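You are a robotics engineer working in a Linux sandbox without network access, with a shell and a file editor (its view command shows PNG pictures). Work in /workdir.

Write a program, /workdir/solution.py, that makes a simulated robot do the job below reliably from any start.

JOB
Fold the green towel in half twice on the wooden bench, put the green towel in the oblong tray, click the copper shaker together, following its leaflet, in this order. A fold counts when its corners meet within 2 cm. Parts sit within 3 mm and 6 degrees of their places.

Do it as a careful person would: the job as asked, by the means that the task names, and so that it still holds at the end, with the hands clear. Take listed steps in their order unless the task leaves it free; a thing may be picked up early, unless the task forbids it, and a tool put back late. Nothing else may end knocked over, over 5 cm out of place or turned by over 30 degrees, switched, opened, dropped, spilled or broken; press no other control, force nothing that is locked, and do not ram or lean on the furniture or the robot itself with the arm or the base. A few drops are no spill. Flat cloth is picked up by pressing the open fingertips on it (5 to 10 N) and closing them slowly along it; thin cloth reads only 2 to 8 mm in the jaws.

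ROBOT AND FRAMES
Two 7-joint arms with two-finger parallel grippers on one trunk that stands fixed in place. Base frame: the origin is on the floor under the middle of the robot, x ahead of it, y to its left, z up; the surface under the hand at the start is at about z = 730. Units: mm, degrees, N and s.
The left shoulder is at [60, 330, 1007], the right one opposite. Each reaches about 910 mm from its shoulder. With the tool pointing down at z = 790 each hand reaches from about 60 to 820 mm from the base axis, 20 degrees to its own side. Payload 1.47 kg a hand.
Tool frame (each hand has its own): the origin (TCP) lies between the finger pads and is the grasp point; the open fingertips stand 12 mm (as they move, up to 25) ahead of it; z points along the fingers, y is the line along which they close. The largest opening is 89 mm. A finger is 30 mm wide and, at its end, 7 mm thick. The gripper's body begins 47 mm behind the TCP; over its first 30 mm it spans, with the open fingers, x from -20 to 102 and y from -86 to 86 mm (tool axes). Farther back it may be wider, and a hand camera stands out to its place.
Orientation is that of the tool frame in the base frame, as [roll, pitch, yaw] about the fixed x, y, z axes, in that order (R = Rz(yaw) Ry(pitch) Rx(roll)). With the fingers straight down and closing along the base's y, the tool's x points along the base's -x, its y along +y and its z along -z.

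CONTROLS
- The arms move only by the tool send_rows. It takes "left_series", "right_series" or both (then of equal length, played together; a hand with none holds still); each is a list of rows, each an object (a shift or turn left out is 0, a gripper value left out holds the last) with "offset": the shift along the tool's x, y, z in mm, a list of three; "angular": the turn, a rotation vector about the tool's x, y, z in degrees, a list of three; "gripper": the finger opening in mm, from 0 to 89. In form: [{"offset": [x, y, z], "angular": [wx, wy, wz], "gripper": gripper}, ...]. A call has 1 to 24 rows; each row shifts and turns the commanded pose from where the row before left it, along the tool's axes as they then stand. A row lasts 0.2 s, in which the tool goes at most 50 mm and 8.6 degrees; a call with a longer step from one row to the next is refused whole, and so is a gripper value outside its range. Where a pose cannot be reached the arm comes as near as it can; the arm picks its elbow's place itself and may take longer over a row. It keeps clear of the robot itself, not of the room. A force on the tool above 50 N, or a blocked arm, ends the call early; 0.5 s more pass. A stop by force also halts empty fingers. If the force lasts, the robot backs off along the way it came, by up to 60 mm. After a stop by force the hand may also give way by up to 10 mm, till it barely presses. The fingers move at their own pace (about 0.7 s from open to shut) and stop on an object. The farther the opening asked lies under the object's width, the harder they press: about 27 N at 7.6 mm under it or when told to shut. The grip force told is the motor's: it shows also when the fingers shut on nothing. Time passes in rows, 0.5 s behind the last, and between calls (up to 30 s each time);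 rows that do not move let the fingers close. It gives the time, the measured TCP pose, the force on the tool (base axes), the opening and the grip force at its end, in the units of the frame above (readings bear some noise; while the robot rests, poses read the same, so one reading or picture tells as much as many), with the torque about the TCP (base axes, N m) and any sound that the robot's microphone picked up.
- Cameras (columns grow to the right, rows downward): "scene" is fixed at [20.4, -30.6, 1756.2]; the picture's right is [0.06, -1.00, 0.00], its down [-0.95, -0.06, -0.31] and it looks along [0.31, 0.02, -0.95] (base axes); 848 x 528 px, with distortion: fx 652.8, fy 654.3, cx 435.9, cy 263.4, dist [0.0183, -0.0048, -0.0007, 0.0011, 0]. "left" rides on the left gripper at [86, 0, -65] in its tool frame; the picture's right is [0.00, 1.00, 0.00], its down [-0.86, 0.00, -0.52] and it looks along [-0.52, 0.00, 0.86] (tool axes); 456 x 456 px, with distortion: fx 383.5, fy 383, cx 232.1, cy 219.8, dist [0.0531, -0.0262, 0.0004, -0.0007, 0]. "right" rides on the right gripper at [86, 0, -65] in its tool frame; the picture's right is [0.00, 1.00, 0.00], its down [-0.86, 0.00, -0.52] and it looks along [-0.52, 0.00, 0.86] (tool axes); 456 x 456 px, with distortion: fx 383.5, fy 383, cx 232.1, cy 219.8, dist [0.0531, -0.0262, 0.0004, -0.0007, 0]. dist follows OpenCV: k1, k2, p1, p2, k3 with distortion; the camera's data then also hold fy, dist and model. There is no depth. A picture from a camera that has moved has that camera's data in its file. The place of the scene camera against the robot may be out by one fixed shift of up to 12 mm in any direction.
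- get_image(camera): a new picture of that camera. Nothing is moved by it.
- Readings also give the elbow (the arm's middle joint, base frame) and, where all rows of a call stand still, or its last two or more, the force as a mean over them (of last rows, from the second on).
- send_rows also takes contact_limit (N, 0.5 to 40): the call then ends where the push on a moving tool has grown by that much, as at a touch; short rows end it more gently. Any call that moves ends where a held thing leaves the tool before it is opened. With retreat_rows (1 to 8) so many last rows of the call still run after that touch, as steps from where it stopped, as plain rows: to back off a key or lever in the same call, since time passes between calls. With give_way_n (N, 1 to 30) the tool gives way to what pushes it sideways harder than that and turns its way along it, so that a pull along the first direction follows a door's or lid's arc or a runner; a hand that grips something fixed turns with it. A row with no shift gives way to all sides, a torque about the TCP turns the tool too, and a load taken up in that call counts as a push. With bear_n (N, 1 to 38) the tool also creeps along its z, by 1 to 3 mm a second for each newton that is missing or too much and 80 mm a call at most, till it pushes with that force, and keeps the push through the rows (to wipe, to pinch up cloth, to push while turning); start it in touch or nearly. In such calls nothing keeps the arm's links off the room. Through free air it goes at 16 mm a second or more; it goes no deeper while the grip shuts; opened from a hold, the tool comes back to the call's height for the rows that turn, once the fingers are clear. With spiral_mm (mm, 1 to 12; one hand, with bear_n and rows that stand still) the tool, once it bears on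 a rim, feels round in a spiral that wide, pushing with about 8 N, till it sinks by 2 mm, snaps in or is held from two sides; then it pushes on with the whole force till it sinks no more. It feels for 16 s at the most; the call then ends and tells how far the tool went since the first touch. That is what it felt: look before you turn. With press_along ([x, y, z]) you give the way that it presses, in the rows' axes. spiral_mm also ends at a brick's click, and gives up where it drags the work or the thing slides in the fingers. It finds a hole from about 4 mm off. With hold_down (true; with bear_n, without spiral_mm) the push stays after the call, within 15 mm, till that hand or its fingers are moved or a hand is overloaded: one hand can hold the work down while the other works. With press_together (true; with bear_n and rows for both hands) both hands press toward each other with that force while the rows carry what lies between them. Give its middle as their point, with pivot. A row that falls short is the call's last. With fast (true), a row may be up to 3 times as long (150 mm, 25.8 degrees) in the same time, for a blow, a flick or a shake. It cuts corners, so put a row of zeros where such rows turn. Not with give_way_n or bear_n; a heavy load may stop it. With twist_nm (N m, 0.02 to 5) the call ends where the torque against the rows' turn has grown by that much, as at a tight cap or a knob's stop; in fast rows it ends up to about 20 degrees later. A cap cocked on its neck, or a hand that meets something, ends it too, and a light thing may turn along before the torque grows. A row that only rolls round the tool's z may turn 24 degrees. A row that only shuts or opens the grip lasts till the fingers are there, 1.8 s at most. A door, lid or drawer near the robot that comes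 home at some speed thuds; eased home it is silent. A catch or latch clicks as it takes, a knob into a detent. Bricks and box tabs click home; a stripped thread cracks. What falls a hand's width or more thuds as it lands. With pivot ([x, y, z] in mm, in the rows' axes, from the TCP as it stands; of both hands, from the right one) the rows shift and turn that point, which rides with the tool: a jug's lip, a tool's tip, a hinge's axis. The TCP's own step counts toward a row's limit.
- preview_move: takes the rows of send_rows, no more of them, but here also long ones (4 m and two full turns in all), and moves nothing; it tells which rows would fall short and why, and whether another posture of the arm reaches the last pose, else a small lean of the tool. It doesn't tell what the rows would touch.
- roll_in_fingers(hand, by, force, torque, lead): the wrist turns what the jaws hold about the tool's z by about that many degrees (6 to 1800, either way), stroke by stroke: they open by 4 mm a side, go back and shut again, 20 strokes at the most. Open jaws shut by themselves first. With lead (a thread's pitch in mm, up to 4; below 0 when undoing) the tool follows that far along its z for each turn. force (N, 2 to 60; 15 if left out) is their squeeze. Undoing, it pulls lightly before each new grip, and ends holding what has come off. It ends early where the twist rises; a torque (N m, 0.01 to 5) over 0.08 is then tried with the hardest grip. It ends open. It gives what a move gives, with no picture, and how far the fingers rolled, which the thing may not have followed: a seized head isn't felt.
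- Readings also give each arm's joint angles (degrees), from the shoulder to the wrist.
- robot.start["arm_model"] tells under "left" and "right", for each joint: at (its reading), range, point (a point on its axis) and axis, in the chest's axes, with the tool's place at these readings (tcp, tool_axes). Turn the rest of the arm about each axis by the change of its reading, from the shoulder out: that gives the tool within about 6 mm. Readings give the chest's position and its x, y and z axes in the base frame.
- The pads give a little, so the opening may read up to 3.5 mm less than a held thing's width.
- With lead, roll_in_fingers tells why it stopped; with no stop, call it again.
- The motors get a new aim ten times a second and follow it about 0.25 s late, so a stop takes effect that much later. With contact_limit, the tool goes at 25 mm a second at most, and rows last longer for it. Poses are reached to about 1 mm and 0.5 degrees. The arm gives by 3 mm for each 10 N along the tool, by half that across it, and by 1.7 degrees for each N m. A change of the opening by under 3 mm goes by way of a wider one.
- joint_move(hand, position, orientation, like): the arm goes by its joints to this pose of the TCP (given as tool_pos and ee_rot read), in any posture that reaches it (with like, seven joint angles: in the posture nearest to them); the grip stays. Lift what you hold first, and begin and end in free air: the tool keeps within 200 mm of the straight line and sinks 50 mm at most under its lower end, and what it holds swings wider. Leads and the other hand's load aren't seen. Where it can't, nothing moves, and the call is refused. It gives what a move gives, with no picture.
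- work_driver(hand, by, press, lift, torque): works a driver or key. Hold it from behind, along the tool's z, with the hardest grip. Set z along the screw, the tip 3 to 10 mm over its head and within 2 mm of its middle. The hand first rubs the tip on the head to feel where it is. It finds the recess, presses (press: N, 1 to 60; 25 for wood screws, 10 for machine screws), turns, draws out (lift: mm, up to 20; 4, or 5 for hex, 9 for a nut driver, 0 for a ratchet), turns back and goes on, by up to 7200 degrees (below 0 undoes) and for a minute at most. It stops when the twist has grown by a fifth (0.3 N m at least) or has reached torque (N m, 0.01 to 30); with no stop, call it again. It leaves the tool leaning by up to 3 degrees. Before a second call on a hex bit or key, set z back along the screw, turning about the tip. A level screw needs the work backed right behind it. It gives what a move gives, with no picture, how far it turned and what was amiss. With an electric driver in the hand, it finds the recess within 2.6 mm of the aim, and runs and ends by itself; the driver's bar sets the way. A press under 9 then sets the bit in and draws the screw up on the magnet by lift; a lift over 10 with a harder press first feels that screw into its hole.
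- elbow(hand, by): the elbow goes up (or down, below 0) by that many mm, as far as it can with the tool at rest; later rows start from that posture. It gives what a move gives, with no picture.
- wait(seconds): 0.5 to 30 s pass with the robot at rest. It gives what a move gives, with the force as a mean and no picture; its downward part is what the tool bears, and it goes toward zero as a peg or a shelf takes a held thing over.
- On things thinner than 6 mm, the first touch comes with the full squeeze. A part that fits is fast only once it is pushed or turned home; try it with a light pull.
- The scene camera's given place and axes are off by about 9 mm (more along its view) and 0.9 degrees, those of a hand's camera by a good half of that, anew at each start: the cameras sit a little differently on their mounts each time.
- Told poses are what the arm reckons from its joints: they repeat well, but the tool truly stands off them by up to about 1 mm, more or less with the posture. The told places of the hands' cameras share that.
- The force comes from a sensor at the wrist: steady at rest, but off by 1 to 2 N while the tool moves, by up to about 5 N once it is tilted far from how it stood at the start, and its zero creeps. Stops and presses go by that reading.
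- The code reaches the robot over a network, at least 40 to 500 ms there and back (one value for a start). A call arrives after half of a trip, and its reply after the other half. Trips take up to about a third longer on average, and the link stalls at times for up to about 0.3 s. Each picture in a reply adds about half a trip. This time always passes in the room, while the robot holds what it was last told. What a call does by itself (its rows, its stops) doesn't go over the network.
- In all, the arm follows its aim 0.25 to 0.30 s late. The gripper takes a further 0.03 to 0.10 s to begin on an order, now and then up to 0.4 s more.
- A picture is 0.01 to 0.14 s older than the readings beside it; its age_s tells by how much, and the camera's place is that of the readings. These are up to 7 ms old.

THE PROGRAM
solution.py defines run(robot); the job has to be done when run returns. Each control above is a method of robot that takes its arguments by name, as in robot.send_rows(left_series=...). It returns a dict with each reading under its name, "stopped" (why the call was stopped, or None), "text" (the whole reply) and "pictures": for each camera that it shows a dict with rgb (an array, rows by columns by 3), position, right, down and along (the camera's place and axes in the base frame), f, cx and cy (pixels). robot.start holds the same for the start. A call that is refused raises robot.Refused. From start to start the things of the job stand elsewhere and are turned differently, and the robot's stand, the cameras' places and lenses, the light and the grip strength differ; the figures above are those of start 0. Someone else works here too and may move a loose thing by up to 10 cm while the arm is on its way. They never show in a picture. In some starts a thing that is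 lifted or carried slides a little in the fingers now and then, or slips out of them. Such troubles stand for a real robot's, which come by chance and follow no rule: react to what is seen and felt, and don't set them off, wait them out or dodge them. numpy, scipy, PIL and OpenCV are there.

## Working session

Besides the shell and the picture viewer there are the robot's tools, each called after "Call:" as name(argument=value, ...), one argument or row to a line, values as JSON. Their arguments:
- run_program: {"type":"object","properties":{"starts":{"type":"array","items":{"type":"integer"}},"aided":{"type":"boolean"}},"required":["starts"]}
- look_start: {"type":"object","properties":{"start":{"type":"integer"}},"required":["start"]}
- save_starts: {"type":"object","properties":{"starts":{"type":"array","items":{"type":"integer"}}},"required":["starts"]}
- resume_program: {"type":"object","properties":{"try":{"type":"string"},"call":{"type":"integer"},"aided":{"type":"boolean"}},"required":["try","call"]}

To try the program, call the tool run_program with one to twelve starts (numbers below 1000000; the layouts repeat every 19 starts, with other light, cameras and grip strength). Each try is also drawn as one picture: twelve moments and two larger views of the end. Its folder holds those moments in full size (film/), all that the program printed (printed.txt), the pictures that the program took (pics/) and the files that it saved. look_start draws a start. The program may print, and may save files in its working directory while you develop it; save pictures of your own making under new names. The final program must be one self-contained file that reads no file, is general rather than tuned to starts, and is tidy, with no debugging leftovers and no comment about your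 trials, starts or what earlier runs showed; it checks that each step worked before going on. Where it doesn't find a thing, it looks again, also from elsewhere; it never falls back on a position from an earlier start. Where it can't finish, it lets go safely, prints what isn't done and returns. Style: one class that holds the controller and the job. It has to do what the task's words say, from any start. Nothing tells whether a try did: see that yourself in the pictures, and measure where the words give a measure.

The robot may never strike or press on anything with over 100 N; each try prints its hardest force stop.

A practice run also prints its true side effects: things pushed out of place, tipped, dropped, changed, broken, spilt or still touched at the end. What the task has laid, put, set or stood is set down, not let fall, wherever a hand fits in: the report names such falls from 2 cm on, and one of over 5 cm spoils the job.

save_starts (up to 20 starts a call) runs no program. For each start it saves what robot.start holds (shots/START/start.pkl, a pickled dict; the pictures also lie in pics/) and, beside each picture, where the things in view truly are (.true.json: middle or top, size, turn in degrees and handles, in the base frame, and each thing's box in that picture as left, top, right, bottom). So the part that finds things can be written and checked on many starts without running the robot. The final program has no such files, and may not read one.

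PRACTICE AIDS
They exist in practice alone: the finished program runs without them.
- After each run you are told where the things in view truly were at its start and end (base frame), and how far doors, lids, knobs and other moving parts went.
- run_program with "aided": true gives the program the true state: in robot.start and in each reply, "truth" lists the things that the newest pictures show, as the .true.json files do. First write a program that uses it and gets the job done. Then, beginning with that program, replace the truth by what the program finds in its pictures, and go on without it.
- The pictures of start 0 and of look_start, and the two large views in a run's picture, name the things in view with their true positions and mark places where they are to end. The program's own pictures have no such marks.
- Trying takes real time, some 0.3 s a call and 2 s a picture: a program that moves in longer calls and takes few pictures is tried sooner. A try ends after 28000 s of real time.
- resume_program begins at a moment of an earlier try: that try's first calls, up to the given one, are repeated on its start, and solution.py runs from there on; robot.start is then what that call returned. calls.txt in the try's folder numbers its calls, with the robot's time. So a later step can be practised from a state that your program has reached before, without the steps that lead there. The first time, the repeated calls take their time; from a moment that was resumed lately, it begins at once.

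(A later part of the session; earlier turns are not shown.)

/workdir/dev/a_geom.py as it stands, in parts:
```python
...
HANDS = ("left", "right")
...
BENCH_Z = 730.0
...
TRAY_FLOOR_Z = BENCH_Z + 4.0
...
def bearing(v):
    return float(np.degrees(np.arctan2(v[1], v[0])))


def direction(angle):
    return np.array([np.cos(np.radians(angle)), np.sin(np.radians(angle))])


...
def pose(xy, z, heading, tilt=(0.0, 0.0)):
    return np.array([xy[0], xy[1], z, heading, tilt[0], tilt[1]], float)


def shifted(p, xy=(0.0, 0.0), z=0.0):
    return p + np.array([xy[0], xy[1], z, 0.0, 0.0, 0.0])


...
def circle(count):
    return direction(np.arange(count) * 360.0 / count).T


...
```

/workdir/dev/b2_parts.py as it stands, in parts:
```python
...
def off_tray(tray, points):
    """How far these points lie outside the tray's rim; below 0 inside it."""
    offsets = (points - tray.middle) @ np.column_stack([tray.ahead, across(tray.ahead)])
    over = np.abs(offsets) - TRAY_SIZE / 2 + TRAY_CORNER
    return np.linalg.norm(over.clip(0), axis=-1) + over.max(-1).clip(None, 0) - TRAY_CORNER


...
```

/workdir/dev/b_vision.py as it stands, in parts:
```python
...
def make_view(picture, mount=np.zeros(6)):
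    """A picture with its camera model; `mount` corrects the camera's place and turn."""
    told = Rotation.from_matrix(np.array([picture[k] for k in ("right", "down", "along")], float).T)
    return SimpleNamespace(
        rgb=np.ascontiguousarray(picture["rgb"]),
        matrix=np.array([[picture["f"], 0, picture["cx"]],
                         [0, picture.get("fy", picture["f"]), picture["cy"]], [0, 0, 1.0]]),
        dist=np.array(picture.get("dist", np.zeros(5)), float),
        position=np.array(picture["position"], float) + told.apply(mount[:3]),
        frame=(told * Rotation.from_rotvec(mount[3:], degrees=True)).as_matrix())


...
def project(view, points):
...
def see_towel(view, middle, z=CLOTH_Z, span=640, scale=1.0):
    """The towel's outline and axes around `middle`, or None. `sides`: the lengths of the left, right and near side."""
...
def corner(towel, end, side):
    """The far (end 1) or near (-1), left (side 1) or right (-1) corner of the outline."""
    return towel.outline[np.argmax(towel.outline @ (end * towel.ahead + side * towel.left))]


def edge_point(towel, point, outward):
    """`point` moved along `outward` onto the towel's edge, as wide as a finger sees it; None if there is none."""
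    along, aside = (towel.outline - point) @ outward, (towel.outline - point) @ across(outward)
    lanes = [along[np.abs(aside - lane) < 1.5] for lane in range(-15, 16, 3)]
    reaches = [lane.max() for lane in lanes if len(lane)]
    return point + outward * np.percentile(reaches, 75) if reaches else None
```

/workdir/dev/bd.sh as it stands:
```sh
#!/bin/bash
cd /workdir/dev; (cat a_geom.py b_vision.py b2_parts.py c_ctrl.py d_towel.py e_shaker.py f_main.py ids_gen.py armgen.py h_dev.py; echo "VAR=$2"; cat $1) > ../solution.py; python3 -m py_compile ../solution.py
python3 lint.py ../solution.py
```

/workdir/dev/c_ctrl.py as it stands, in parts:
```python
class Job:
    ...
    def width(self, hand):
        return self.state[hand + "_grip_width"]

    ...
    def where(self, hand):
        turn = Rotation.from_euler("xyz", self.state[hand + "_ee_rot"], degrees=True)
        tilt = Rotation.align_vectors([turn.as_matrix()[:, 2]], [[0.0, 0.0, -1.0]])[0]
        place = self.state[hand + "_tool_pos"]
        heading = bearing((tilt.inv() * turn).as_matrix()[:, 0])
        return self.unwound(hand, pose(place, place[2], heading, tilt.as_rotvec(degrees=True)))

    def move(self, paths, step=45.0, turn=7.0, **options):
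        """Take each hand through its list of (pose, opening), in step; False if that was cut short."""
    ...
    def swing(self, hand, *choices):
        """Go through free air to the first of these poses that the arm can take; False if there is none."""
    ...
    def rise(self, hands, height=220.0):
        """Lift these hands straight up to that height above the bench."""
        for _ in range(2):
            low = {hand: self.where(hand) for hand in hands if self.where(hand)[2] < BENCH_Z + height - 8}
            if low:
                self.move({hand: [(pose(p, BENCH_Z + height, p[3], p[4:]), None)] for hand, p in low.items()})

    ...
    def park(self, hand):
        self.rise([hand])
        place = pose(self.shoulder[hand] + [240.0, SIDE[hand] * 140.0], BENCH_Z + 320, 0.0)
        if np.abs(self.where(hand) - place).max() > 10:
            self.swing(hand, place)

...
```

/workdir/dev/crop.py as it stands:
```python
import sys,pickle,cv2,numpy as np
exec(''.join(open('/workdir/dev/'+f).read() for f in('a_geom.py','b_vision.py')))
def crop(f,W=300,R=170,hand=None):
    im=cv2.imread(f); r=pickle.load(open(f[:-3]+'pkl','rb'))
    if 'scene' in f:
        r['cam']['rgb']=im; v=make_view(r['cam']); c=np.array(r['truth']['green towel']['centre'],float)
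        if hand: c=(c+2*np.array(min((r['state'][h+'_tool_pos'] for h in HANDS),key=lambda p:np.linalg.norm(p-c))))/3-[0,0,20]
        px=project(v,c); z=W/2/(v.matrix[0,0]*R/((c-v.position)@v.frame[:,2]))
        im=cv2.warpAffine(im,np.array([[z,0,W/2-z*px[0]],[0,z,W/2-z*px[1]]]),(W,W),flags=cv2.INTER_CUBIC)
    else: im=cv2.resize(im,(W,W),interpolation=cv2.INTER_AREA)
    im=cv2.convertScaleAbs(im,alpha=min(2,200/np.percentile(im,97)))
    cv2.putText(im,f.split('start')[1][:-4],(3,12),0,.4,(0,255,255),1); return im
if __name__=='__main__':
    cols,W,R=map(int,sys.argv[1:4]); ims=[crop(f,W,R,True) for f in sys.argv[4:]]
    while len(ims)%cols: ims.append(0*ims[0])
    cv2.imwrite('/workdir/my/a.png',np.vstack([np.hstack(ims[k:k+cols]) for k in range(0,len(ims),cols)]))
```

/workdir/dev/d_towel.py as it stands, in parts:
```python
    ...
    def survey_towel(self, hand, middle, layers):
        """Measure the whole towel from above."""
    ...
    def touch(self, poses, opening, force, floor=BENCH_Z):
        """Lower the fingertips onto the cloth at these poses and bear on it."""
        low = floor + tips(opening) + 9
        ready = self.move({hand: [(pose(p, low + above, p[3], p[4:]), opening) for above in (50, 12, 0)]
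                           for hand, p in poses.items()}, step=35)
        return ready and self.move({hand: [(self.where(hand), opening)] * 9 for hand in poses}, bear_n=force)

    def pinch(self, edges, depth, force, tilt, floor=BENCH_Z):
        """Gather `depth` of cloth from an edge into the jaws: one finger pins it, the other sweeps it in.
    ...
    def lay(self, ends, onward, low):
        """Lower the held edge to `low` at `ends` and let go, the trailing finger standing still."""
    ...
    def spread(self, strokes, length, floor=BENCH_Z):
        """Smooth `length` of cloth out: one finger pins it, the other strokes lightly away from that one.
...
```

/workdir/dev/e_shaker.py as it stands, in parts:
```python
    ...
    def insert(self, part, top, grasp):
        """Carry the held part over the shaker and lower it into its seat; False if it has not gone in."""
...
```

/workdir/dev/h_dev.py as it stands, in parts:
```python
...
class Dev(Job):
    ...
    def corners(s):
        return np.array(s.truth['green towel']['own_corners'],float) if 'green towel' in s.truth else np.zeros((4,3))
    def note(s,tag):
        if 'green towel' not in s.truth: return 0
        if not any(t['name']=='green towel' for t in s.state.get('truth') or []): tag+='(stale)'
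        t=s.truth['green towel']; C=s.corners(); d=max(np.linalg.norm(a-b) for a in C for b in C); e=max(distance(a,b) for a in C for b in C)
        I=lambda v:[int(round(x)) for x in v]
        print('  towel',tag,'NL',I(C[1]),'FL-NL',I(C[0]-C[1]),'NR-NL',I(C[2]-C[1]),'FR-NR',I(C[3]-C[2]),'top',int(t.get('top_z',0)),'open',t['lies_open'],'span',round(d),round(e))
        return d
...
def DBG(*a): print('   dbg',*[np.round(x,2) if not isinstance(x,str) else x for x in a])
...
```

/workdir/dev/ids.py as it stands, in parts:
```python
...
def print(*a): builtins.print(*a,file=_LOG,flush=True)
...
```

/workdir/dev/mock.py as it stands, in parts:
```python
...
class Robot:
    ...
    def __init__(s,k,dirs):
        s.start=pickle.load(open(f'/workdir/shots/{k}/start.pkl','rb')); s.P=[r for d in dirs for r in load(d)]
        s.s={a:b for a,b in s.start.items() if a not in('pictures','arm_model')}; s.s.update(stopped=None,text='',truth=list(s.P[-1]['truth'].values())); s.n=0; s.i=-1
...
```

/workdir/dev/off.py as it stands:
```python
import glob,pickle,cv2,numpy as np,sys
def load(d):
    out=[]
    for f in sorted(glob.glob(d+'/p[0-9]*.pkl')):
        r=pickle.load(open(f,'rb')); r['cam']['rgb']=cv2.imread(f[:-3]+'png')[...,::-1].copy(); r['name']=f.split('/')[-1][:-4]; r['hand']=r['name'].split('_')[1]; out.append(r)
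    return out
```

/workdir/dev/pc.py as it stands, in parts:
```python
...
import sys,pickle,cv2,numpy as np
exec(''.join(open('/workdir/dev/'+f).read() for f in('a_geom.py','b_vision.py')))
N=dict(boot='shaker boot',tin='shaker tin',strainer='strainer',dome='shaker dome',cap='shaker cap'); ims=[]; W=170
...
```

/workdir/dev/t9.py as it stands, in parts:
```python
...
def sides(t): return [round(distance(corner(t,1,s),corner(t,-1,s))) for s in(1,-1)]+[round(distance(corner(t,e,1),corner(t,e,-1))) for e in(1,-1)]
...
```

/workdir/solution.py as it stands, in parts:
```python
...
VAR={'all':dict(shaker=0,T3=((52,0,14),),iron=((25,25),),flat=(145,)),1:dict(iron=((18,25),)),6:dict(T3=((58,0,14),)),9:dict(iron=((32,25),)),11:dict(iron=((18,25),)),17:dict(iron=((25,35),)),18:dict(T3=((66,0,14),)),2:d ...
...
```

View /workdir/my/a.png

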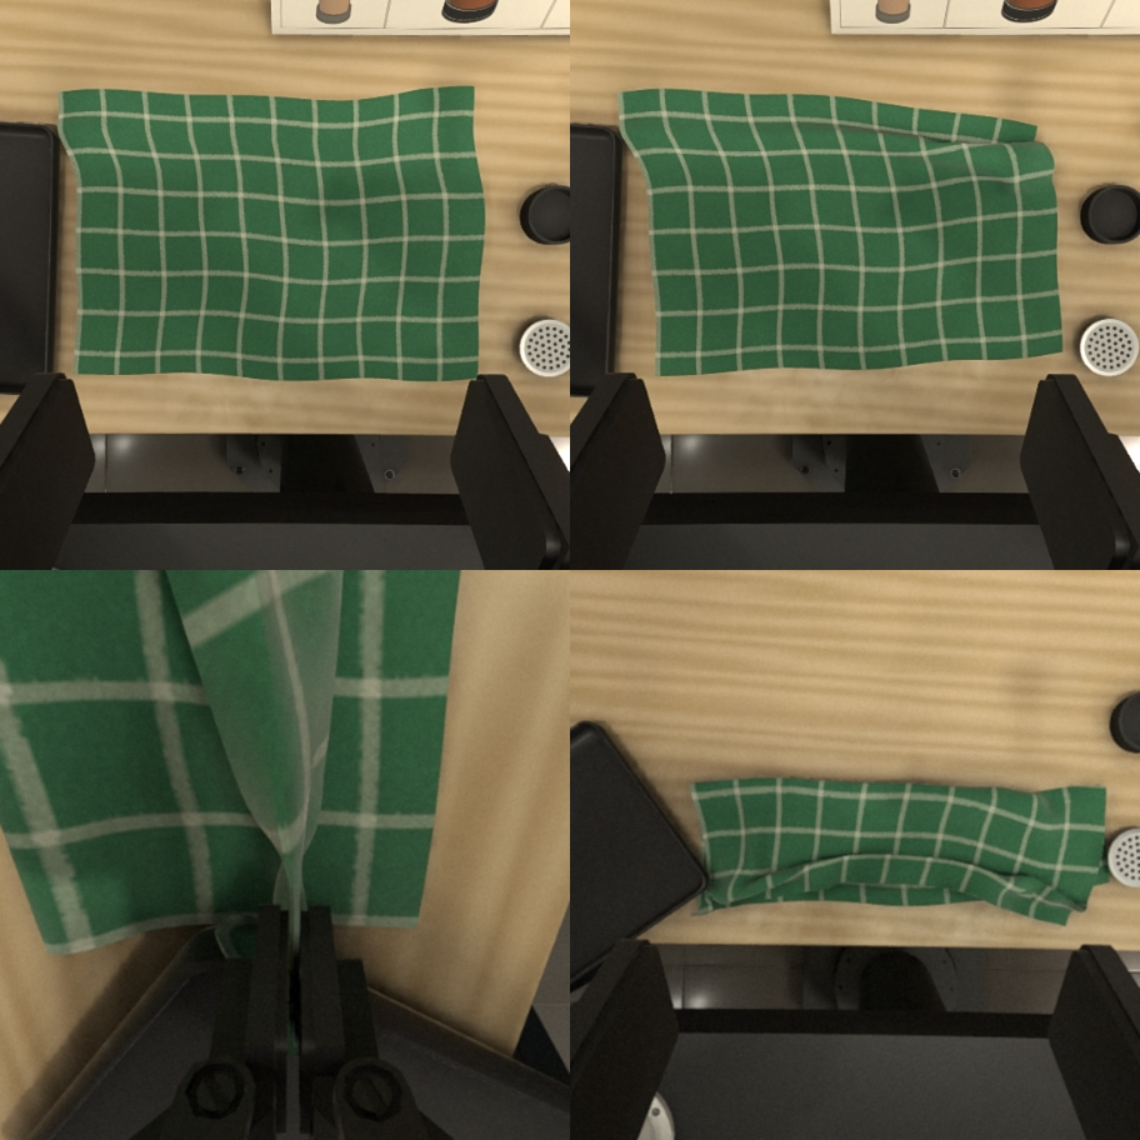

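```bash
cd /workdir/dev; python3 - <<'E'
import pickle
for n in('p005_left','p013_right'): print(pickle.load(open(f'/workdir/runs/032_start10/{n}.pkl','rb'))['mount'].round(2).tolist())
E
sed -n 35,39p ../runs/032_start10/calls.txt | cut -c1-80
cat > g6.py <<'E'
def run(robot):
    s=Dev(robot); s.V=VAR; s.mount['right']=np.array(VAR['mr']); s.mount['left']=np.array(VAR['ml'])
    tray=SimpleNamespace(middle=np.array([432.,407.]),ahead=direction(-1.5),left=direction(88.5))
    towel=s.survey_towel('right',np.array([451.,80.]),1)
    gaps=off_tray(tray,towel.outline); caught=towel.outline[np.argmin(gaps)]; DBG('caught',caught,gaps.min(),towel.outline[gaps<7].mean(0))
    point=edge_point(towel,np.array([568.,308.]),-towel.left); hd=bearing(towel.ahead)
    hold=pose(tray.middle+[100,-45],0,0)
    s.swing('right',pose(point+20*towel.left,BENCH_Z+180,hd)); s.swing('left',pose(hold,BENCH_Z+180,0))
    s.pinch({'right':(point,-towel.left,hd)},38,7.0,0.0)
    s.touch({'left':hold},70.0,10,BENCH_Z+5)
    s.move({'left':[(s.where('left'),None)]*8},bear_n=30,hold_down=True)
    p=shifted(s.where('right'),z=10); s.move({'right':[(p,0)]})
    top=0
    for k in range(1,14):
        ok=s.move({'right':[(shifted(p,-6*k*towel.left),0)]*3}); f=s.state['right_force'][1]; s.note(f'pull {6*k} F{f}'); top=max(top,f)
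        if top>5 and f<top/3 or f>34 or s.width('right')<0.5: break
    s.lay({'right':s.where('right')},-towel.left,BENCH_Z+8); s.rise(HANDS); s.park('left')
    towel=s.survey_towel('right',np.array([451.,60.]),1); DBG('free',off_tray(tray,towel.outline).min()); s.note('END')
E
```

```text
[0.05, 2.37, -1.56, 0.19, -0.32, 0.03]
[4.54, -0.39, -3.62, -0.03, 0.03, 0.27]
35 75.5 s send_rows
36 78.6 s joint_move
37 78.8 s get_image
38 82.5 s joint_move
39 85.7 s joint_move
```

```bash
cd /workdir/dev; ./bd.sh g6.py "dict(ml=[0.05, 2.37, -1.56, 0.19, -0.32, 0.03],mr=[4.54, -0.39, -3.62, -0.03, 0.03, 0.27])"; python3 mock.py 10 032
```

```text
mock calls 31
```

Call:
resume_program(
  try="032_start10",
  call=36,
  aided=true,
)

```text
start 10: the program ran to its end; ended at 131 s after 30 calls; force stops 1, the hardest at 50 N; side effects: none; picture: runs/033_start10/film.png
truly, at the start (base frame, mm): green towel middle [451.0, 96.0, 731.0], its own corners [[603.0, 313.0, 731.0], [307.0, 310.0, 734.0], [302.0, -111.0, 731.0], [602.0, -110.0, 732.0]], 100% lying open; wooden bench top [549.0, -201.0, 730.0], turned 90.0 degrees; tray top [432.0, 408.0, 734.0], turned -91.0 degrees; shaker boot middle [479.0, -192.0, 739.0], turned -111.0 degrees; shaker tin middle [436.0, -315.0, 774.0], turned -77.0 degrees; strainer middle [346.0, -190.0, 737.0], turned 67.0 degrees; shaker dome middle [568.0, -259.0, 751.0], turned -180.0 degrees; shaker cap middle [281.0, -282.0, 739.0], turned -101.0 degrees; blue box inner wall middle [428.0, -401.0, 731.0], turned to 0.0 degrees (shut 90.0, open 0.0); blue box wall top middle [428.0, -428.0, 731.0], turned to -0.0 degrees (shut 90.0, open 0.0); blue box front wall middle [428.0, -455.0, 731.0], turned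 to -0.0 degrees (shut 90.0, open 0.0); blue box right front ear middle [313.0, -454.0, 731.0], turned to -0.0 degrees (shut 90.0, open 0.0); shaker leaflet middle [752.0, -120.0, 863.0], turned -90.0 degrees; brandy middle [612.0, -380.0, 739.0], turned -90.0 degrees; blue box left front ear middle [544.0, -454.0, 731.0], turned to -0.0 degrees (shut 90.0, open 0.0); oblong tray middle [432.0, 408.0, 740.0], turned -91.0 degrees
truly, at the end (base frame, mm): green towel middle [472.0, 22.0, 731.0], its own corners [[634.0, 205.0, 731.0], [346.0, 247.0, 731.0], [316.0, -166.0, 731.0], [605.0, -164.0, 731.0]], 94% lying open; wooden bench top [549.0, -201.0, 730.0], turned 90.0 degrees; tray top [451.0, 401.0, 734.0], turned -101.0 degrees; shaker boot middle [479.0, -192.0, 739.0], turned -111.0 degrees; shaker tin middle [436.0, -315.0, 774.0], turned -77.0 degrees; strainer middle [346.0, -190.0, 737.0], turned 67.0 degrees; shaker dome middle [568.0, -259.0, 751.0], turned -180.0 degrees; ring handle middle [405.0, 630.0, 760.0], turned 90.0 degrees; oblong tray middle [451.0, 401.0, 740.0], turned -101.0 degrees; green shot cup middle [490.0, 630.0, 758.0], turned 90.0 degrees; cover ring middle [405.0, 705.0, 736.0], turned 90.0 degrees; blue shot cup middle [490.0, 705.0, 758.0], turned 90.0 degrees; yellow shot cup middle [570.0, 630.0, 758.0], turned 90.0 degrees
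truly, parts that move: blue box inner wall turns from 90 (shut) to 0 (open) degrees: 0 at the start, 0 to 0 on the way, 0 at the end; blue box wall top turns from 90 (shut) to 0 (open) degrees: -0 at the start, -0 to -0 on the way, -0 at the end; blue box front wall turns from 90 (shut) to 0 (open) degrees: -0 at the start, -0 to -0 on the way, -0 at the end; blue box right front ear turns from 90 (shut) to 0 (open) degrees: -0 at the start, -0 to -0 on the way, -0 at the end; blue box left front ear turns from 90 (shut) to 0 (open) degrees: -0 at the start, -0 to -0 on the way, -0 at the end; blue box right side turns from 90 (shut) to 0 (open) degrees: 0 at the start, 0 to 0 on the way, 0 at the end; blue box right back ear turns from 90 (shut) to 0 (open) degrees: 0 at the start, 0 to 0 on the way, 0 at the end; blue box back wall turns from 90 (shut) to 0 (open) degrees: -0 at the start, -0 to -0 on the way, -0 at the end
```

```bash
cd /workdir/dev; d=$(ls -d ../runs/033*); echo $d; grep -E '^  towel|dbg' $d/log.txt | sed -E 's/, /,/g' | cut -c1-110; grep '!!' $d/log.txt | sort | uniq -c | cut -c1-200
```

```text
../runs/033_start10
   dbg caught [555. 305.] -1.43 [550.   302.41]
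  towel pinched w[4.7] NL [307,296,731] FL-NL [295,17,1] NR-NL [10,-420,0] FR-NR [286,41,2] top 745 open 0.97 
  towel pull 6 F-0.2 NL [307,296,731] FL-NL [295,17,1] NR-NL [9,-420,0] FR-NR [286,37,10] top 754 open 0.98 sp
  towel pull 12 F0.7 NL [307,296,731] FL-NL [294,15,0] NR-NL [8,-419,0] FR-NR [288,30,11] top 756 open 0.98 sp
  towel pull 18 F2.8 NL [310,295,731] FL-NL [287,11,0] NR-NL [3,-418,0] FR-NR [290,25,10] top 755 open 0.97 sp
  towel pull 24 F5.5 NL [313,294,731] FL-NL [283,10,0] NR-NL [-1,-418,0] FR-NR [290,22,12] top 756 open 0.97 s
  towel pull 30 F9.6 NL [315,292,731] FL-NL [280,9,0] NR-NL [-3,-418,0] FR-NR [291,16,13] top 756 open 0.97 sp
  towel pull 36 F16.1 NL [318,290,731] FL-NL [276,8,0] NR-NL [-6,-419,0] FR-NR [291,20,13] top 757 open 0.96 s
  towel pull 42 F9.8 NL [318,272,731] FL-NL [279,6,0] NR-NL [-2,-420,0] FR-NR [288,21,11] top 755 open 0.96 sp
  towel pull 48 F10.4 NL [318,272,731] FL-NL [279,6,0] NR-NL [-2,-420,0] FR-NR [287,21,12] top 756 open 0.96 s
  towel pull 54 F14.4 NL [319,272,731] FL-NL [277,4,0] NR-NL [-5,-421,0] FR-NR [288,19,11] top 755 open 0.96 s
  towel pull 60 F19.7 NL [321,271,731] FL-NL [274,3,0] NR-NL [-8,-420,0] FR-NR [290,15,13] top 757 open 0.95 s
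  towel pull 66 F27.0 NL [324,269,731] FL-NL [270,4,3] NR-NL [-12,-419,0] FR-NR [291,11,12] top 756 open 0.95 
  towel pull 72 F0.9 NL [346,247,731] FL-NL [288,-42,0] NR-NL [-31,-412,0] FR-NR [286,20,12] top 756 open 0.92
  towel down NL [346,247,731] FL-NL [288,-42,0] NR-NL [-30,-412,0] FR-NR [286,20,6] top 750 open 0.92 span 488
  towel opened NL [346,247,731] FL-NL [288,-42,0] NR-NL [-30,-413,0] FR-NR [289,2,0] top 749 open 0.94 span 48
   dbg free 60.46
  towel END NL [346,247,731] FL-NL [288,-42,0] NR-NL [-30,-413,0] FR-NR [289,2,0] top 749 open 0.94 span 489 4
      6     !! stops so far: 1, the hardest at 50 N
      1     !! stops so far: 1, the hardest at 50 N / stopped in row 2 (left hand): the force on the tool passed its limit at 50 N (the readings are from after the stop); the commanded pose is now the
```

```bash
cd /workdir/dev; grep -vE '^  towel' ../runs/033_start10/log.txt | sed -E 's/J\[[^]]*\]//g; s/, /,/g' | sed -n 11,32p | cut -c1-260 | grep -v 'stops so far: 1, the hardest at 50 N$'; ls ../runs/033_start10/*.png;  python3 - <<'E'
import cv2,numpy as np
ims=[cv2.imread(f'/workdir/runs/033_start10/{n}.png') for n in('p001_right','p002_right')]
cv2.imwrite('/workdir/my/a.png',np.hstack(ims))
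E
```

```text
#10 [run<<module>] B t=100.2 l [533.1,361.3,751.1] [0,0,0] F[-13.9,-1.2,29.2] w74.7 g13.4  M[0.05,0.26,0.0]
#11 [run<<module>]  t=102.0 r [565.0,-73.1,763.2] [-1,0,0] F[0.5,0.0,0.3] w2.8 g3.1  M[0.0,0.07,-0.01]
#12 [run<<module>]  t=103.4 r [566.3,-79.4,766.8] [-1,0,0] F[0.0,-0.2,0.2] w2.8 g2.3  M[0.04,0.0,0.0]
#13 [run<<module>]  t=104.7 r [566.2,-85.2,767.9] [0,0,0] F[0.2,0.7,0.3] w3.1 g2.9  M[0.03,0.03,0.0]
#14 [run<<module>]  t=106.1 r [566.6,-90.4,767.1] [-1,0,-1] F[-0.1,2.8,0.1] w3.1 g3.5  M[0.11,0.0,0.02]
#15 [run<<module>]  t=107.5 r [565.1,-94.8,767.8] [0,0,0] F[-0.2,5.5,0.3] w3.7 g4.7  M[0.15,-0.01,0.03]
#16 [run<<module>]  t=109.1 r [566.4,-100.2,767.9] [0,1,0] F[-0.3,9.6,0.4] w4.7 g7.2  M[0.26,0.0,0.05]
#17 [run<<module>]  t=110.4 r [565.0,-104.0,768.5] [0,1,0] F[-0.6,16.1,-0.1] w2.8 g23.9  M[0.43,-0.01,0.09]
#18 [run<<module>]  t=112.4 r [567.4,-120.5,766.4] [-1,0,0] F[-0.2,9.8,0.1] w2.5 g23.7  M[0.3,0.01,0.06]
#19 [run<<module>]  t=113.8 r [566.4,-121.0,767.7] [-1,0,0] F[-0.2,10.4,0.2] w2.5 g24.4  M[0.28,0.01,0.05]
#20 [run<<module>]  t=115.1 r [565.4,-124.3,767.3] [0,1,0] F[-0.2,14.4,-0.1] w2.8 g23.9  M[0.4,0.02,0.07]
#21 [run<<module>]  t=116.5 r [565.5,-128.4,768.7] [0,1,-1] F[-0.3,19.7,0.0] w2.8 g24.3  M[0.55,0.01,0.1]
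#22 [run<<module>]  t=117.9 r [565.4,-133.7,768.5] [0,1,0] F[-0.2,27.0,-0.1] w3.1 g23.9  M[0.7,0.05,0.13]
#23 [run<<module>]  t=119.0 r [565.1,-136.2,768.0] [0,0,0] F[-0.8,0.9,-0.2] w2.5 g23.9  M[-0.12,-0.12,0.01]
    !! stops so far: 1,the hardest at 50 N / stopped in row 2 (left hand): the force on the tool passed its limit at 50 N (the readings are from after the stop); the commanded pose is now the measured one
#24 [lay<run]  t=120.0 r [566.1,-136.3,762.2] [0,0,0] F[-0.1,-0.2,0.3] w2.5 g23.7  M[0.01,0.0,0.0]
    !! stops so far: 1,the hardest at 50 N
#25 [lay<run]  t=122.8 r [564.5,-158.6,822.5] [0,0,0] F[0.2,-0.5,0.6] w44.0 g0.0  M[0.07,0.01,0.0]
    !! stops so far: 1,the hardest at 50 N
#26 [rise<run]  t=124.8 l [540.6,354.3,948.7] [-1,-2,-1] F[-0.2,-0.6,0.4] w69.8 g0.0  M[0.1,-0.02,0.0] | r [564.2,-158.5,949.3] [0,0,0] F[0.3,-0.1,0.7] w44.0 g0.1  M[0.02,0.04,-0.01]
    !! stops so far: 1,the hardest at 50 N
#27 [park<run] joint_move t=126.8 l [300.0,470.4,1050.2] [0,0,0] F[-0.5,-0.8,0.5] w69.8 g0.0  M[0.14,-0.07,-0.01]
../runs/033_start10/film.png
../runs/033_start10/p001_right.png
../runs/033_start10/p002_right.png
```

View /workdir/my/a.png

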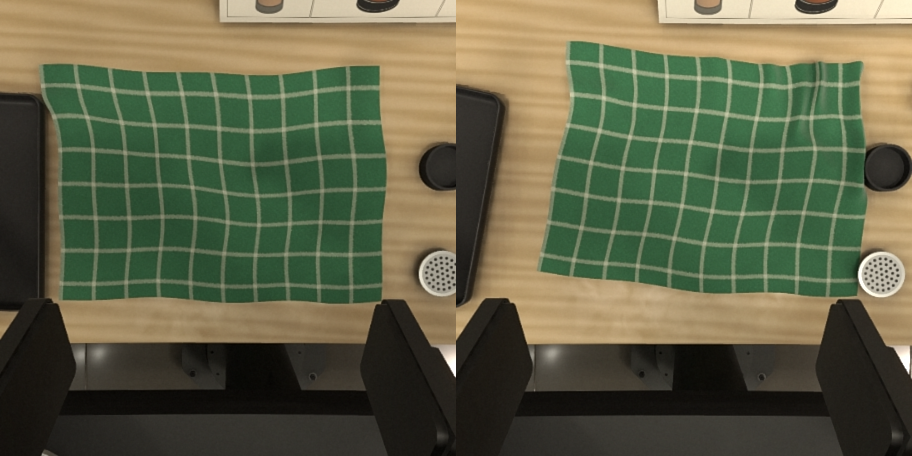

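```bash
cd /workdir/dev; cat > /tmp/fan.py <<'E'
import cv2,numpy as np,pickle,glob,sys
sys.path.insert(0,'/workdir/dev')
def DBG(*a):pass
exec(''.join(open('/workdir/dev/'+f).read() for f in('a_geom.py','b_vision.py','b2_parts.py')))
from off import load
for d in sorted(glob.glob('/workdir/runs/02[89]_*')+glob.glob('/workdir/runs/03[12]_*')):
    P=[r for r in load(d) if 'survey' in r['tag'] and r['hand']=='left' and 'tray' in r['truth']]
    for a,b in zip(P,P[1:]):
        ca,cb=[np.array(r['truth']['green towel']['own_corners']) for r in(a,b)]
        if cb[1,1]-ca[1,1]>200:
            ta,tb=[see_towel(make_view(r['cam'],r['mount']),np.array(r['truth']['green towel']['centre'][:2]),736) for r in(a,b)]
            W=lambda t,l:(edge_point(t,t.middle+l*t.ahead,t.left)-edge_point(t,t.middle+l*t.ahead,-t.left))@t.left
            ty=a['truth']['tray']['top'][1]
            print(d[-11:].lstrip('/'),'creep',((cb-cb[1])-(ca-ca[1]))[[0,3,2],1].astype(int),'end',(cb-cb[1])[[0,3,2],1].astype(int),'near',int(ta.sides[2]),int(tb.sides[2]),'mid',int(W(ta,0)),int(W(tb,0)),'edge-tray',int(edge_point(tb,tb.middle,-tb.left)[1]-ty),int(edge_point(tb,tb.middle,tb.left)[1]-ty))
E
python3 /tmp/fan.py
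```

```text
028_start1 creep [17 15 15] end [15 -5 -5] near 144 148 mid 162 143 edge-tray -79 63
028_start13 creep [10  8 10] end [15 13 11] near 146 154 mid 150 142 edge-tray -77 64
028_start15 creep [17 19 18] end [19  5  6] near 145 147 mid 157 148 edge-tray -76 71
028_start18 creep [17 19 25] end [18 45 15] near 145 162 mid 156 147 edge-tray -80 66
028_start3 creep [10 16 17] end [12  7 14] near 144 153 mid 151 146 edge-tray -73 72
028_start6 creep [17 17 20] end [13  8 10] near 144 146 mid 157 146 edge-tray -76 70
029_start1 creep [10 13 13] end [ -2 -15 -15] near 140 141 mid 154 144 edge-tray -77 66
029_start11 creep [11 18 22] end [-15 -19  13] near 156 160 mid 158 152 edge-tray -81 69
029_start12 creep [11 11 11] end [2 1 5] near 145 146 mid 153 140 edge-tray -73 66
029_start17 creep [  5 -35   6] end [-22 -39 -23] near 159 98 mid 168 142 edge-tray -73 64
029_start18 creep [12  9  7] end [ 4 -9 -9] near 142 148 mid 157 145 edge-tray -66 77
029_start8 creep [10 12 13] end [-13 -18  12] near 153 161 mid 153 148 edge-tray -83 65
029_start9 creep [ 9 22 42] end [-2  5 29] near 143 156 mid 155 160 edge-tray -99 61
031_start1 creep [4 2 4] end [-3 -3 -2] near 144 146 mid 152 139 edge-tray -69 69
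031_start14 creep [10 13  9] end [-4  7  8] near 152 154 mid 135 131 edge-tray -71 59
031_start16 creep [3 5 1] end [-4 -7 -3] near 144 145 mid 154 137 edge-tray -67 69
031_start17 creep [28 38 38] end [22 38 40] near 145 165 mid 123 147 edge-tray -99 47
031_start7 creep [10 11 10] end [ 2 -2 -2] near 144 147 mid 157 142 edge-tray -69 72
032_start1 creep [ 3  4 -2] end [-2 -2 -2] near 144 141 mid 151 134 edge-tray -68 65
032_start11 creep [6 6 4] end [-3  2  5] near 143 147 mid 149 139 edge-tray -69 69
032_start17 creep [12 11 12] end [ 2 -2  1] near 145 147 mid 155 144 edge-tray -70 74
032_start18 creep [6 4 4] end [-1 -1 -3] near 143 145 mid 153 135 edge-tray -70 64
032_start2 creep [3 2 0] end [-2  0  7] near 145 146 mid 147 118 edge-tray -61 56
032_start4 creep [14 14 16] end [ 2  4 13] near 144 148 mid 148 142 edge-tray -73 68
032_start6 creep [19 20 14] end [6 7 9] near 145 147 mid 150 139 edge-tray -59 79
032_start8 creep [4 7 7] end [-2  0  2] near 144 145 mid 153 139 edge-tray -70 69
032_start9 creep [8 7 5] end [0 1 4] near 145 148 mid 150 137 edge-tray -75 62
```

```bash
cd /workdir/dev; python3 - <<'E'
import pickle
print(pickle.load(open(f'/workdir/runs/031_start17/p029_left.pkl','rb'))['mount'].round(2).tolist())
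E
grep -nE 'towel TRAY' -A3 ../runs/029_start9/log.txt | cut -c1-70 | head -5
cat > g7.py <<'E'
def run(robot):
    s=Dev(robot); s.V=VAR; s.mount['left']=np.array(VAR['ml'])
    towel=s.survey_towel('left',np.array(VAR['m']),4); s.note('before'); DBG(towel.sides)
    for inset,lane,length in VAR['iron']:
        start=corner(towel,-1,1)+lane*towel.ahead-inset*towel.left; DBG('start',start,bearing(towel.ahead))
        s.spread({"left":(start-length*towel.left,-towel.left,bearing(towel.ahead))},length,TRAY_FLOOR_Z+5); s.note('IRON')
        towel=s.survey_towel('left',towel.middle,4); DBG(towel.sides)
E
ML=$(python3 -c "
import pickle
print(pickle.load(open('/workdir/runs/031_start17/p029_left.pkl','rb'))['mount'].round(2).tolist())"); ./bd.sh g7.py "dict(ml=$ML,m=[624.,321.],iron=((25,22,84),(25,22,84),(20,50,84)))"; python3 mock.py 17 031
```

```text
[0.49, 4.21, -16.42, 0.4, 0.24, -0.42]
142:  towel TRAY NL [458, 335, 735] FL-NL [-6, -2, 1] NR-NL [-6, 29, 7
143-#107 [rise<view_from_above]  t=215.9 l [561.2, 482.1, 950.4] [-1, 
144-#108 [grip<view_from_above]  t=217.5 l [561.0, 482.3, 950.0] [-1, 
145-#109 [view_from_above<survey_towel] joint_move t=219.1 l [505.3, 4
--
mock calls 26
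```

Call:
resume_program(
  try="031_start17",
  call=150,
  aided=true,
)

```text
start 17: the program ran to its end; ended at 336 s after 26 calls; force stops 0; side effects: none; picture: runs/034_start17/film.png
truly, at the start (base frame, mm): green towel middle [568.0, -44.0, 731.0], its own corners [[721.0, 174.0, 731.0], [421.0, 170.0, 731.0], [422.0, -253.0, 731.0], [722.0, -248.0, 732.0]], 100% lying open; wooden bench top [699.0, -301.0, 730.0], turned 90.0 degrees; tray top [625.0, 328.0, 734.0], turned -89.0 degrees; shaker boot middle [447.0, -424.0, 739.0], turned -21.0 degrees; shaker tin middle [736.0, -310.0, 774.0], turned 73.0 degrees; strainer middle [454.0, -289.0, 737.0], turned -71.0 degrees; shaker dome middle [568.0, -296.0, 751.0], turned -158.0 degrees; shaker cap middle [533.0, -380.0, 739.0], turned 162.0 degrees; blue box right front ear middle [462.0, -554.0, 731.0], turned to -0.0 degrees (shut 90.0, open 0.0); blue box inner wall middle [578.0, -501.0, 731.0], turned to 0.0 degrees (shut 90.0, open 0.0); blue box wall top middle [578.0, -528.0, 731.0], turned to -0.0 degrees (shut 90.0, open 0.0); blue box front wall middle [578.0, -556.0, 731.0], turned to -0.0 degrees (shut 90.0, open 0.0); oblong tray middle [625.0, 328.0, 740.0], turned -89.0 degrees; blue box right side middle [462.0, -666.0, 731.0], turned to 0.0 degrees (shut 90.0, open 0.0); blue box left front ear middle [694.0, -554.0, 731.0], turned to -0.0 degrees (shut 90.0, open 0.0); blue box middle [578.0, -666.0, 731.0], turned 180.0 degrees
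truly, at the end (base frame, mm): green towel middle [624.0, 312.0, 742.0], its own corners [[523.0, 255.0, 735.0], [534.0, 231.0, 745.0], [523.0, 246.0, 738.0], [515.0, 263.0, 736.0]], 26% lying open; wooden bench top [699.0, -301.0, 730.0], turned 90.0 degrees; tray top [625.0, 328.0, 734.0], turned -89.0 degrees; shaker boot middle [447.0, -424.0, 739.0], turned -21.0 degrees; shaker tin middle [736.0, -310.0, 774.0], turned 73.0 degrees; strainer middle [454.0, -289.0, 737.0], turned -71.0 degrees; shaker dome middle [568.0, -296.0, 751.0], turned -158.0 degrees; shaker cap middle [533.0, -380.0, 739.0], turned 162.0 degrees; oblong tray middle [625.0, 328.0, 740.0], turned -89.0 degrees; ring handle middle [555.0, 530.0, 760.0], turned 90.0 degrees; green shot cup middle [640.0, 530.0, 758.0], turned 90.0 degrees; yellow shot cup middle [720.0, 530.0, 758.0], turned 90.0 degrees; blue shot cup middle [640.0, 605.0, 758.0], turned 90.0 degrees; blue box right front ear middle [462.0, -554.0, 731.0], turned to -0.0 degrees (shut 90.0, open 0.0); red shot cup middle [720.0, 605.0, 758.0], turned 90.0 degrees; blue box right side middle [462.0, -666.0, 731.0], turned to 0.0 degrees (shut 90.0, open 0.0)
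truly, parts that move: blue box right front ear turns from 90 (shut) to 0 (open) degrees: -0 at the start, -0 to -0 on the way, -0 at the end; blue box inner wall turns from 90 (shut) to 0 (open) degrees: 0 at the start, 0 to 0 on the way, 0 at the end; blue box wall top turns from 90 (shut) to 0 (open) degrees: -0 at the start, -0 to -0 on the way, -0 at the end; blue box front wall turns from 90 (shut) to 0 (open) degrees: -0 at the start, -0 to -0 on the way, -0 at the end; blue box right side turns from 90 (shut) to 0 (open) degrees: 0 at the start, 0 to 0 on the way, 0 at the end; blue box left front ear turns from 90 (shut) to 0 (open) degrees: -0 at the start, -0 to -0 on the way, -0 at the end
```

```bash
cd /workdir/dev; d=$(ls -d ../runs/034*); grep -E '^  towel|dbg' $d/log.txt | sed -E 's/, /,/g' | cut -c1-130; python3 crop.py 4 300 170 $d/p00*left.png
```

```text
  towel before NL [532,231,743] FL-NL [-1,22,-5] NR-NL [1,40,0] FR-NR [-6,-2,-4] top 774 open 0.26 span 40 40
   dbg [170.01 194.31 168.  ]
   dbg start [553.77 372.68] 4.2
  towel IRON NL [532,231,742] FL-NL [-5,25,-5] NR-NL [-6,37,1] FR-NR [-4,-2,-5] top 770 open 0.27 span 37 37
   dbg [175.73 195.26 185.04]
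   dbg start [551.62 389.83] 4.65
  towel IRON NL [533,231,744] FL-NL [-5,24,-7] NR-NL [-8,38,0] FR-NR [-2,-4,-6] top 770 open 0.27 span 39 39
   dbg [175.82 196.21 185.02]
   dbg start [579.58 396.94] 4.49
  towel IRON NL [534,231,745] FL-NL [-11,24,-10] NR-NL [-11,15,-7] FR-NR [-8,17,-2] top 775 open 0.26 span 38 37
   dbg [178.18 204.24 169.24]
```

View /workdir/my/a.png

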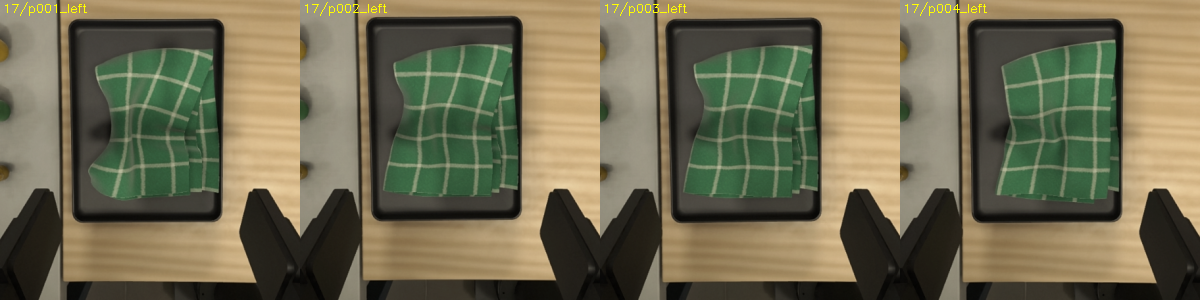

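```bash
cd /workdir/dev; for d in ../runs/029_start9 ../runs/029_start11 ../runs/028_start6 ../runs/028_start15 ../runs/031_start17 ../runs/031_start16 ../runs/032_start{4,6,8,18,2,1}; do echo -n "${d##*/}: "; grep -E '^#[0-9]+ \[(pinch<|peel<|lay_in_tray<|lay<)' $d/log.txt | grep -vE 'w4[0-9]\.' | sed -E 's/^#[0-9]+ \[([a-z]{2})[a-z_]*<([a-z]).* w([0-9.]+) g([0-9]+).*/\1\2 \3:\4/' | tr '\n' ' '; echo; done; grep -E 'pinch<lay_in|lay_in_tray<|touch<pinch' -A1 ../runs/029_start9/log.txt | sed -E 's/J\[[^]]*\]//g; s/, /,/g' | sed -n 9,18p | cut -c1-200
```

```text
029_start9: pif 4.3:6 pef 2.8:2 laf 2.8:3 pis 6.9:5 pes 6.0:4 pes 6.0:4 las 6.4:5 lad 88.8:0 pil 10.8:22 lad 10.8:23 lad 10.8:22 lad 10.8:22 lad 10.8:22 lal 10.8:22 lad 88.8:0 pil 6.9:8 lad 3.2:22 lal 3.2:23 
029_start11: pif 3.8:5 pef 2.9:3 laf 2.9:3 pis 9.9:22 las 9.0:19 pis 6.7:12 pes 4.8:22 pes 4.8:22 las 4.8:22 lad 89.0:0 pil 11.2:23 lad 10.2:22 lad 10.2:22 lad 10.2:22 lad 10.2:22 lal 10.2:22 
028_start6: pif 2.7:6 pef 2.7:5 laf 2.7:5 pis 8.2:11 pes 6.6:8 pes 6.2:8 las 6.6:8 lad 88.9:0 pil 11.3:23 lad 11.3:22 lad 11.3:22 lad 11.3:22 lad 11.3:22 lal 11.3:21 
028_start15: pif 3.1:6 pef 2.7:5 laf 2.7:6 pis 8.0:12 pes 6.1:6 pes 6.1:6 las 6.1:6 lad 88.8:0 pil 7.1:13 lad 4.4:5 lad 4.4:6 lad 4.4:6 lad 4.4:6 lal 4.4:6 
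031_start17: pif 3.4:5 pef 2.7:3 laf 2.7:4 pis 8.4:13 pes 6.1:8 pes 6.1:8 las 6.5:8 lad 88.5:0 pil 10.3:19 lal 8.4:15 lad 88.9:0 pil 11.8:18 lal 11.0:18 lad 88.9:0 pil 12.5:18 lal 12.5:18 lad 88.5:0 pil 12.5:19 lad 11.8:17 lad 11.8:18 lad 11.8:17 lal 11.8:18 
031_start16: pif 3.5:5 pef 2.9:3 laf 2.9:3 pis 6.4:10 pes 6.4:10 pes 6.4:10 las 6.4:10 lad 88.3:0 pil 5.1:25 lad 5.1:25 lad 5.1:25 lad 5.1:25 lal 5.1:26 
032_start4: pif 4.0:4 pef 2.3:27 laf 2.3:26 pis 5.6:18 pes 5.2:17 pes 5.2:16 las 5.2:17 lad 88.8:0 pil 12.0:22 lad 10.4:18 lad 10.4:18 lad 10.4:18 lal 10.8:18 
032_start6: pif 3.5:5 pef 2.7:3 laf 2.7:3 pis 6.6:10 pes 4.3:23 pes 4.3:22 las 4.3:22 lad 88.9:0 pil 7.0:16 lad 7.0:15 lad 7.0:16 lad 7.0:16 lal 7.4:16 
032_start8: pif 2.7:7 pef 2.7:7 laf 2.7:7 pis 7.1:17 pes 5.6:13 pes 5.6:13 las 5.6:13 lad 88.7:0 pil 12.8:14 lad 12.1:13 lad 12.1:13 lad 12.1:12 lal 12.1:13 
032_start18: pif 4.0:6 pef 2.9:4 laf 2.9:3 pis 8.4:9 pes 6.1:5 pes 6.1:5 las 6.1:4 lad 88.7:0 pil 11.6:22 lad 10.8:21 lad 10.8:22 lad 10.8:21 lal 10.8:21 
032_start2: pif 2.8:7 pef 2.8:6 laf 2.8:7 pis 7.6:23 pes 6.8:21 pes 6.8:21 las 6.8:20 lad 88.8:0 pil 8.8:11 lad 7.6:8 lad 7.6:8 lad 7.6:8 lal 7.6:8 
032_start1: pif 2.9:7 pef 2.9:7 laf 3.2:8 pis 8.3:15 pes 6.1:8 pes 6.1:9 las 6.1:9 lad 88.3:0 pil 6.7:5 lad 5.6:3 lad 5.6:2 lad 5.6:2 lal 5.6:2 
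#96 [lay_in_tray<do] joint_move t=192.9 l [551.5,164.3,899.8] [-1,0,0] F[-0.2,-0.6,0.2] w88.8 g0.0  M[0.09,-0.01,0.0]
#97 [touch<pinch]  t=194.7 l [551.7,184.4,761.7] [-1,-1,0] F[-0.1,-0.4,0.4] w51.7 g0.1  M[0.05,0.0,-0.01]
#98 [touch<pinch] B t=197.1 l [553.3,182.1,754.0] [-1,-2,0] F[-1.5,-2.3,9.9] w53.2 g2.7  M[-0.19,0.03,-0.02]
#99 [pinch<lay_in_tray] B t=200.5 l [554.6,159.1,758.7] [-1,-1,0] F[0.6,2.0,10.6] w10.8 g22.4  M[0.06,0.07,-0.01]
  towel pinched w[10.8] NL [457,68,731] FL-NL [-1,-11,1] NR-NL [2,-14,10] FR-NR [-7,-4,-6] top 765 open 0.24 span 19 19
#100 [lay_in_tray<do]  t=202.2 l [551.0,157.6,797.7] [-2,0,0] F[0.1,-0.3,-0.1] w10.8 g23.1  M[0.02,0.02,-0.01]
  towel lifted w10.8 NL [456,64,731] FL-NL [-1,-12,1] NR-NL [3,-7,7] FR-NR [-7,-9,-3] top 798 open 0.23 span 17 16
#101 PIC p022_left lay_in_tray<do
#102 [lay_in_tray<do]  t=204.9 l [556.1,248.6,803.8] [-2,0,0] F[-0.1,-0.5,-0.1] w10.8 g22.4  M[0.06,0.01,0.0]
  towel drag w10.8 NL [454,159,731] FL-NL [-1,-12,1] NR-NL [-1,4,7] FR-NR [-3,-18,-4] top 803 open 0.22 span 19 18
```

```bash
cd /workdir/dev; python3 - <<'E'
import glob,pickle,cv2,numpy as np
def DBG(*a):pass
exec(''.join(open('/workdir/dev/'+f).read() for f in('a_geom.py','b_vision.py')))
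from off import load
ims=[]
for d in sorted(glob.glob('/workdir/runs/032_*'))+['/workdir/runs/031_start%d'%k for k in(14,16,7)]:
    P=[r for r in load(d) if r['hand']=='scene']
    if len(P)<3: continue
    r=P[-1]; v=make_view(r['cam']); c=np.array(P[-2]['truth']['green towel']['own_corners'][2],float); c[2]=731
    px=project(v,c); z=0.8*((c-v.position)@v.frame[:,2])/v.matrix[0,0]
    im=cv2.warpAffine(v.rgb[...,::-1],np.array([[z,0,120-z*px[0]],[0,z,120-z*px[1]]]),(200,200),flags=cv2.INTER_CUBIC); cv2.circle(im,(120,120),20,(0,0,255)); cv2.putText(im,d[-11:],(3,12),0,.4,(0,255,255)); ims.append(im)
cv2.imwrite('/workdir/my/a.png',np.vstack([np.hstack(ims[k:k+6]) for k in range(0,12,6)]))
print([ (k,np.round(pickle.load(open(f'/workdir/shots/{k}/start.pkl','rb'))['pictures']['scene']['position'],-1).astype(int).tolist()) for k in range(38) if abs(pickle.load(open(f'/workdir/shots/{k}/start.pkl','rb'))['pictures']['scene']['position'][1])>150])
E
```

```text
[(1, [390, -810, 1230]), (11, [160, 190, 1810]), (14, [210, -770, 1180]), (18, [140, 240, 2120]), (20, [250, -190, 1760]), (23, [150, 160, 1790]), (26, [120, 270, 2120]), (28, [290, 290, 1760]), (32, [350, 160, 1790])]
```

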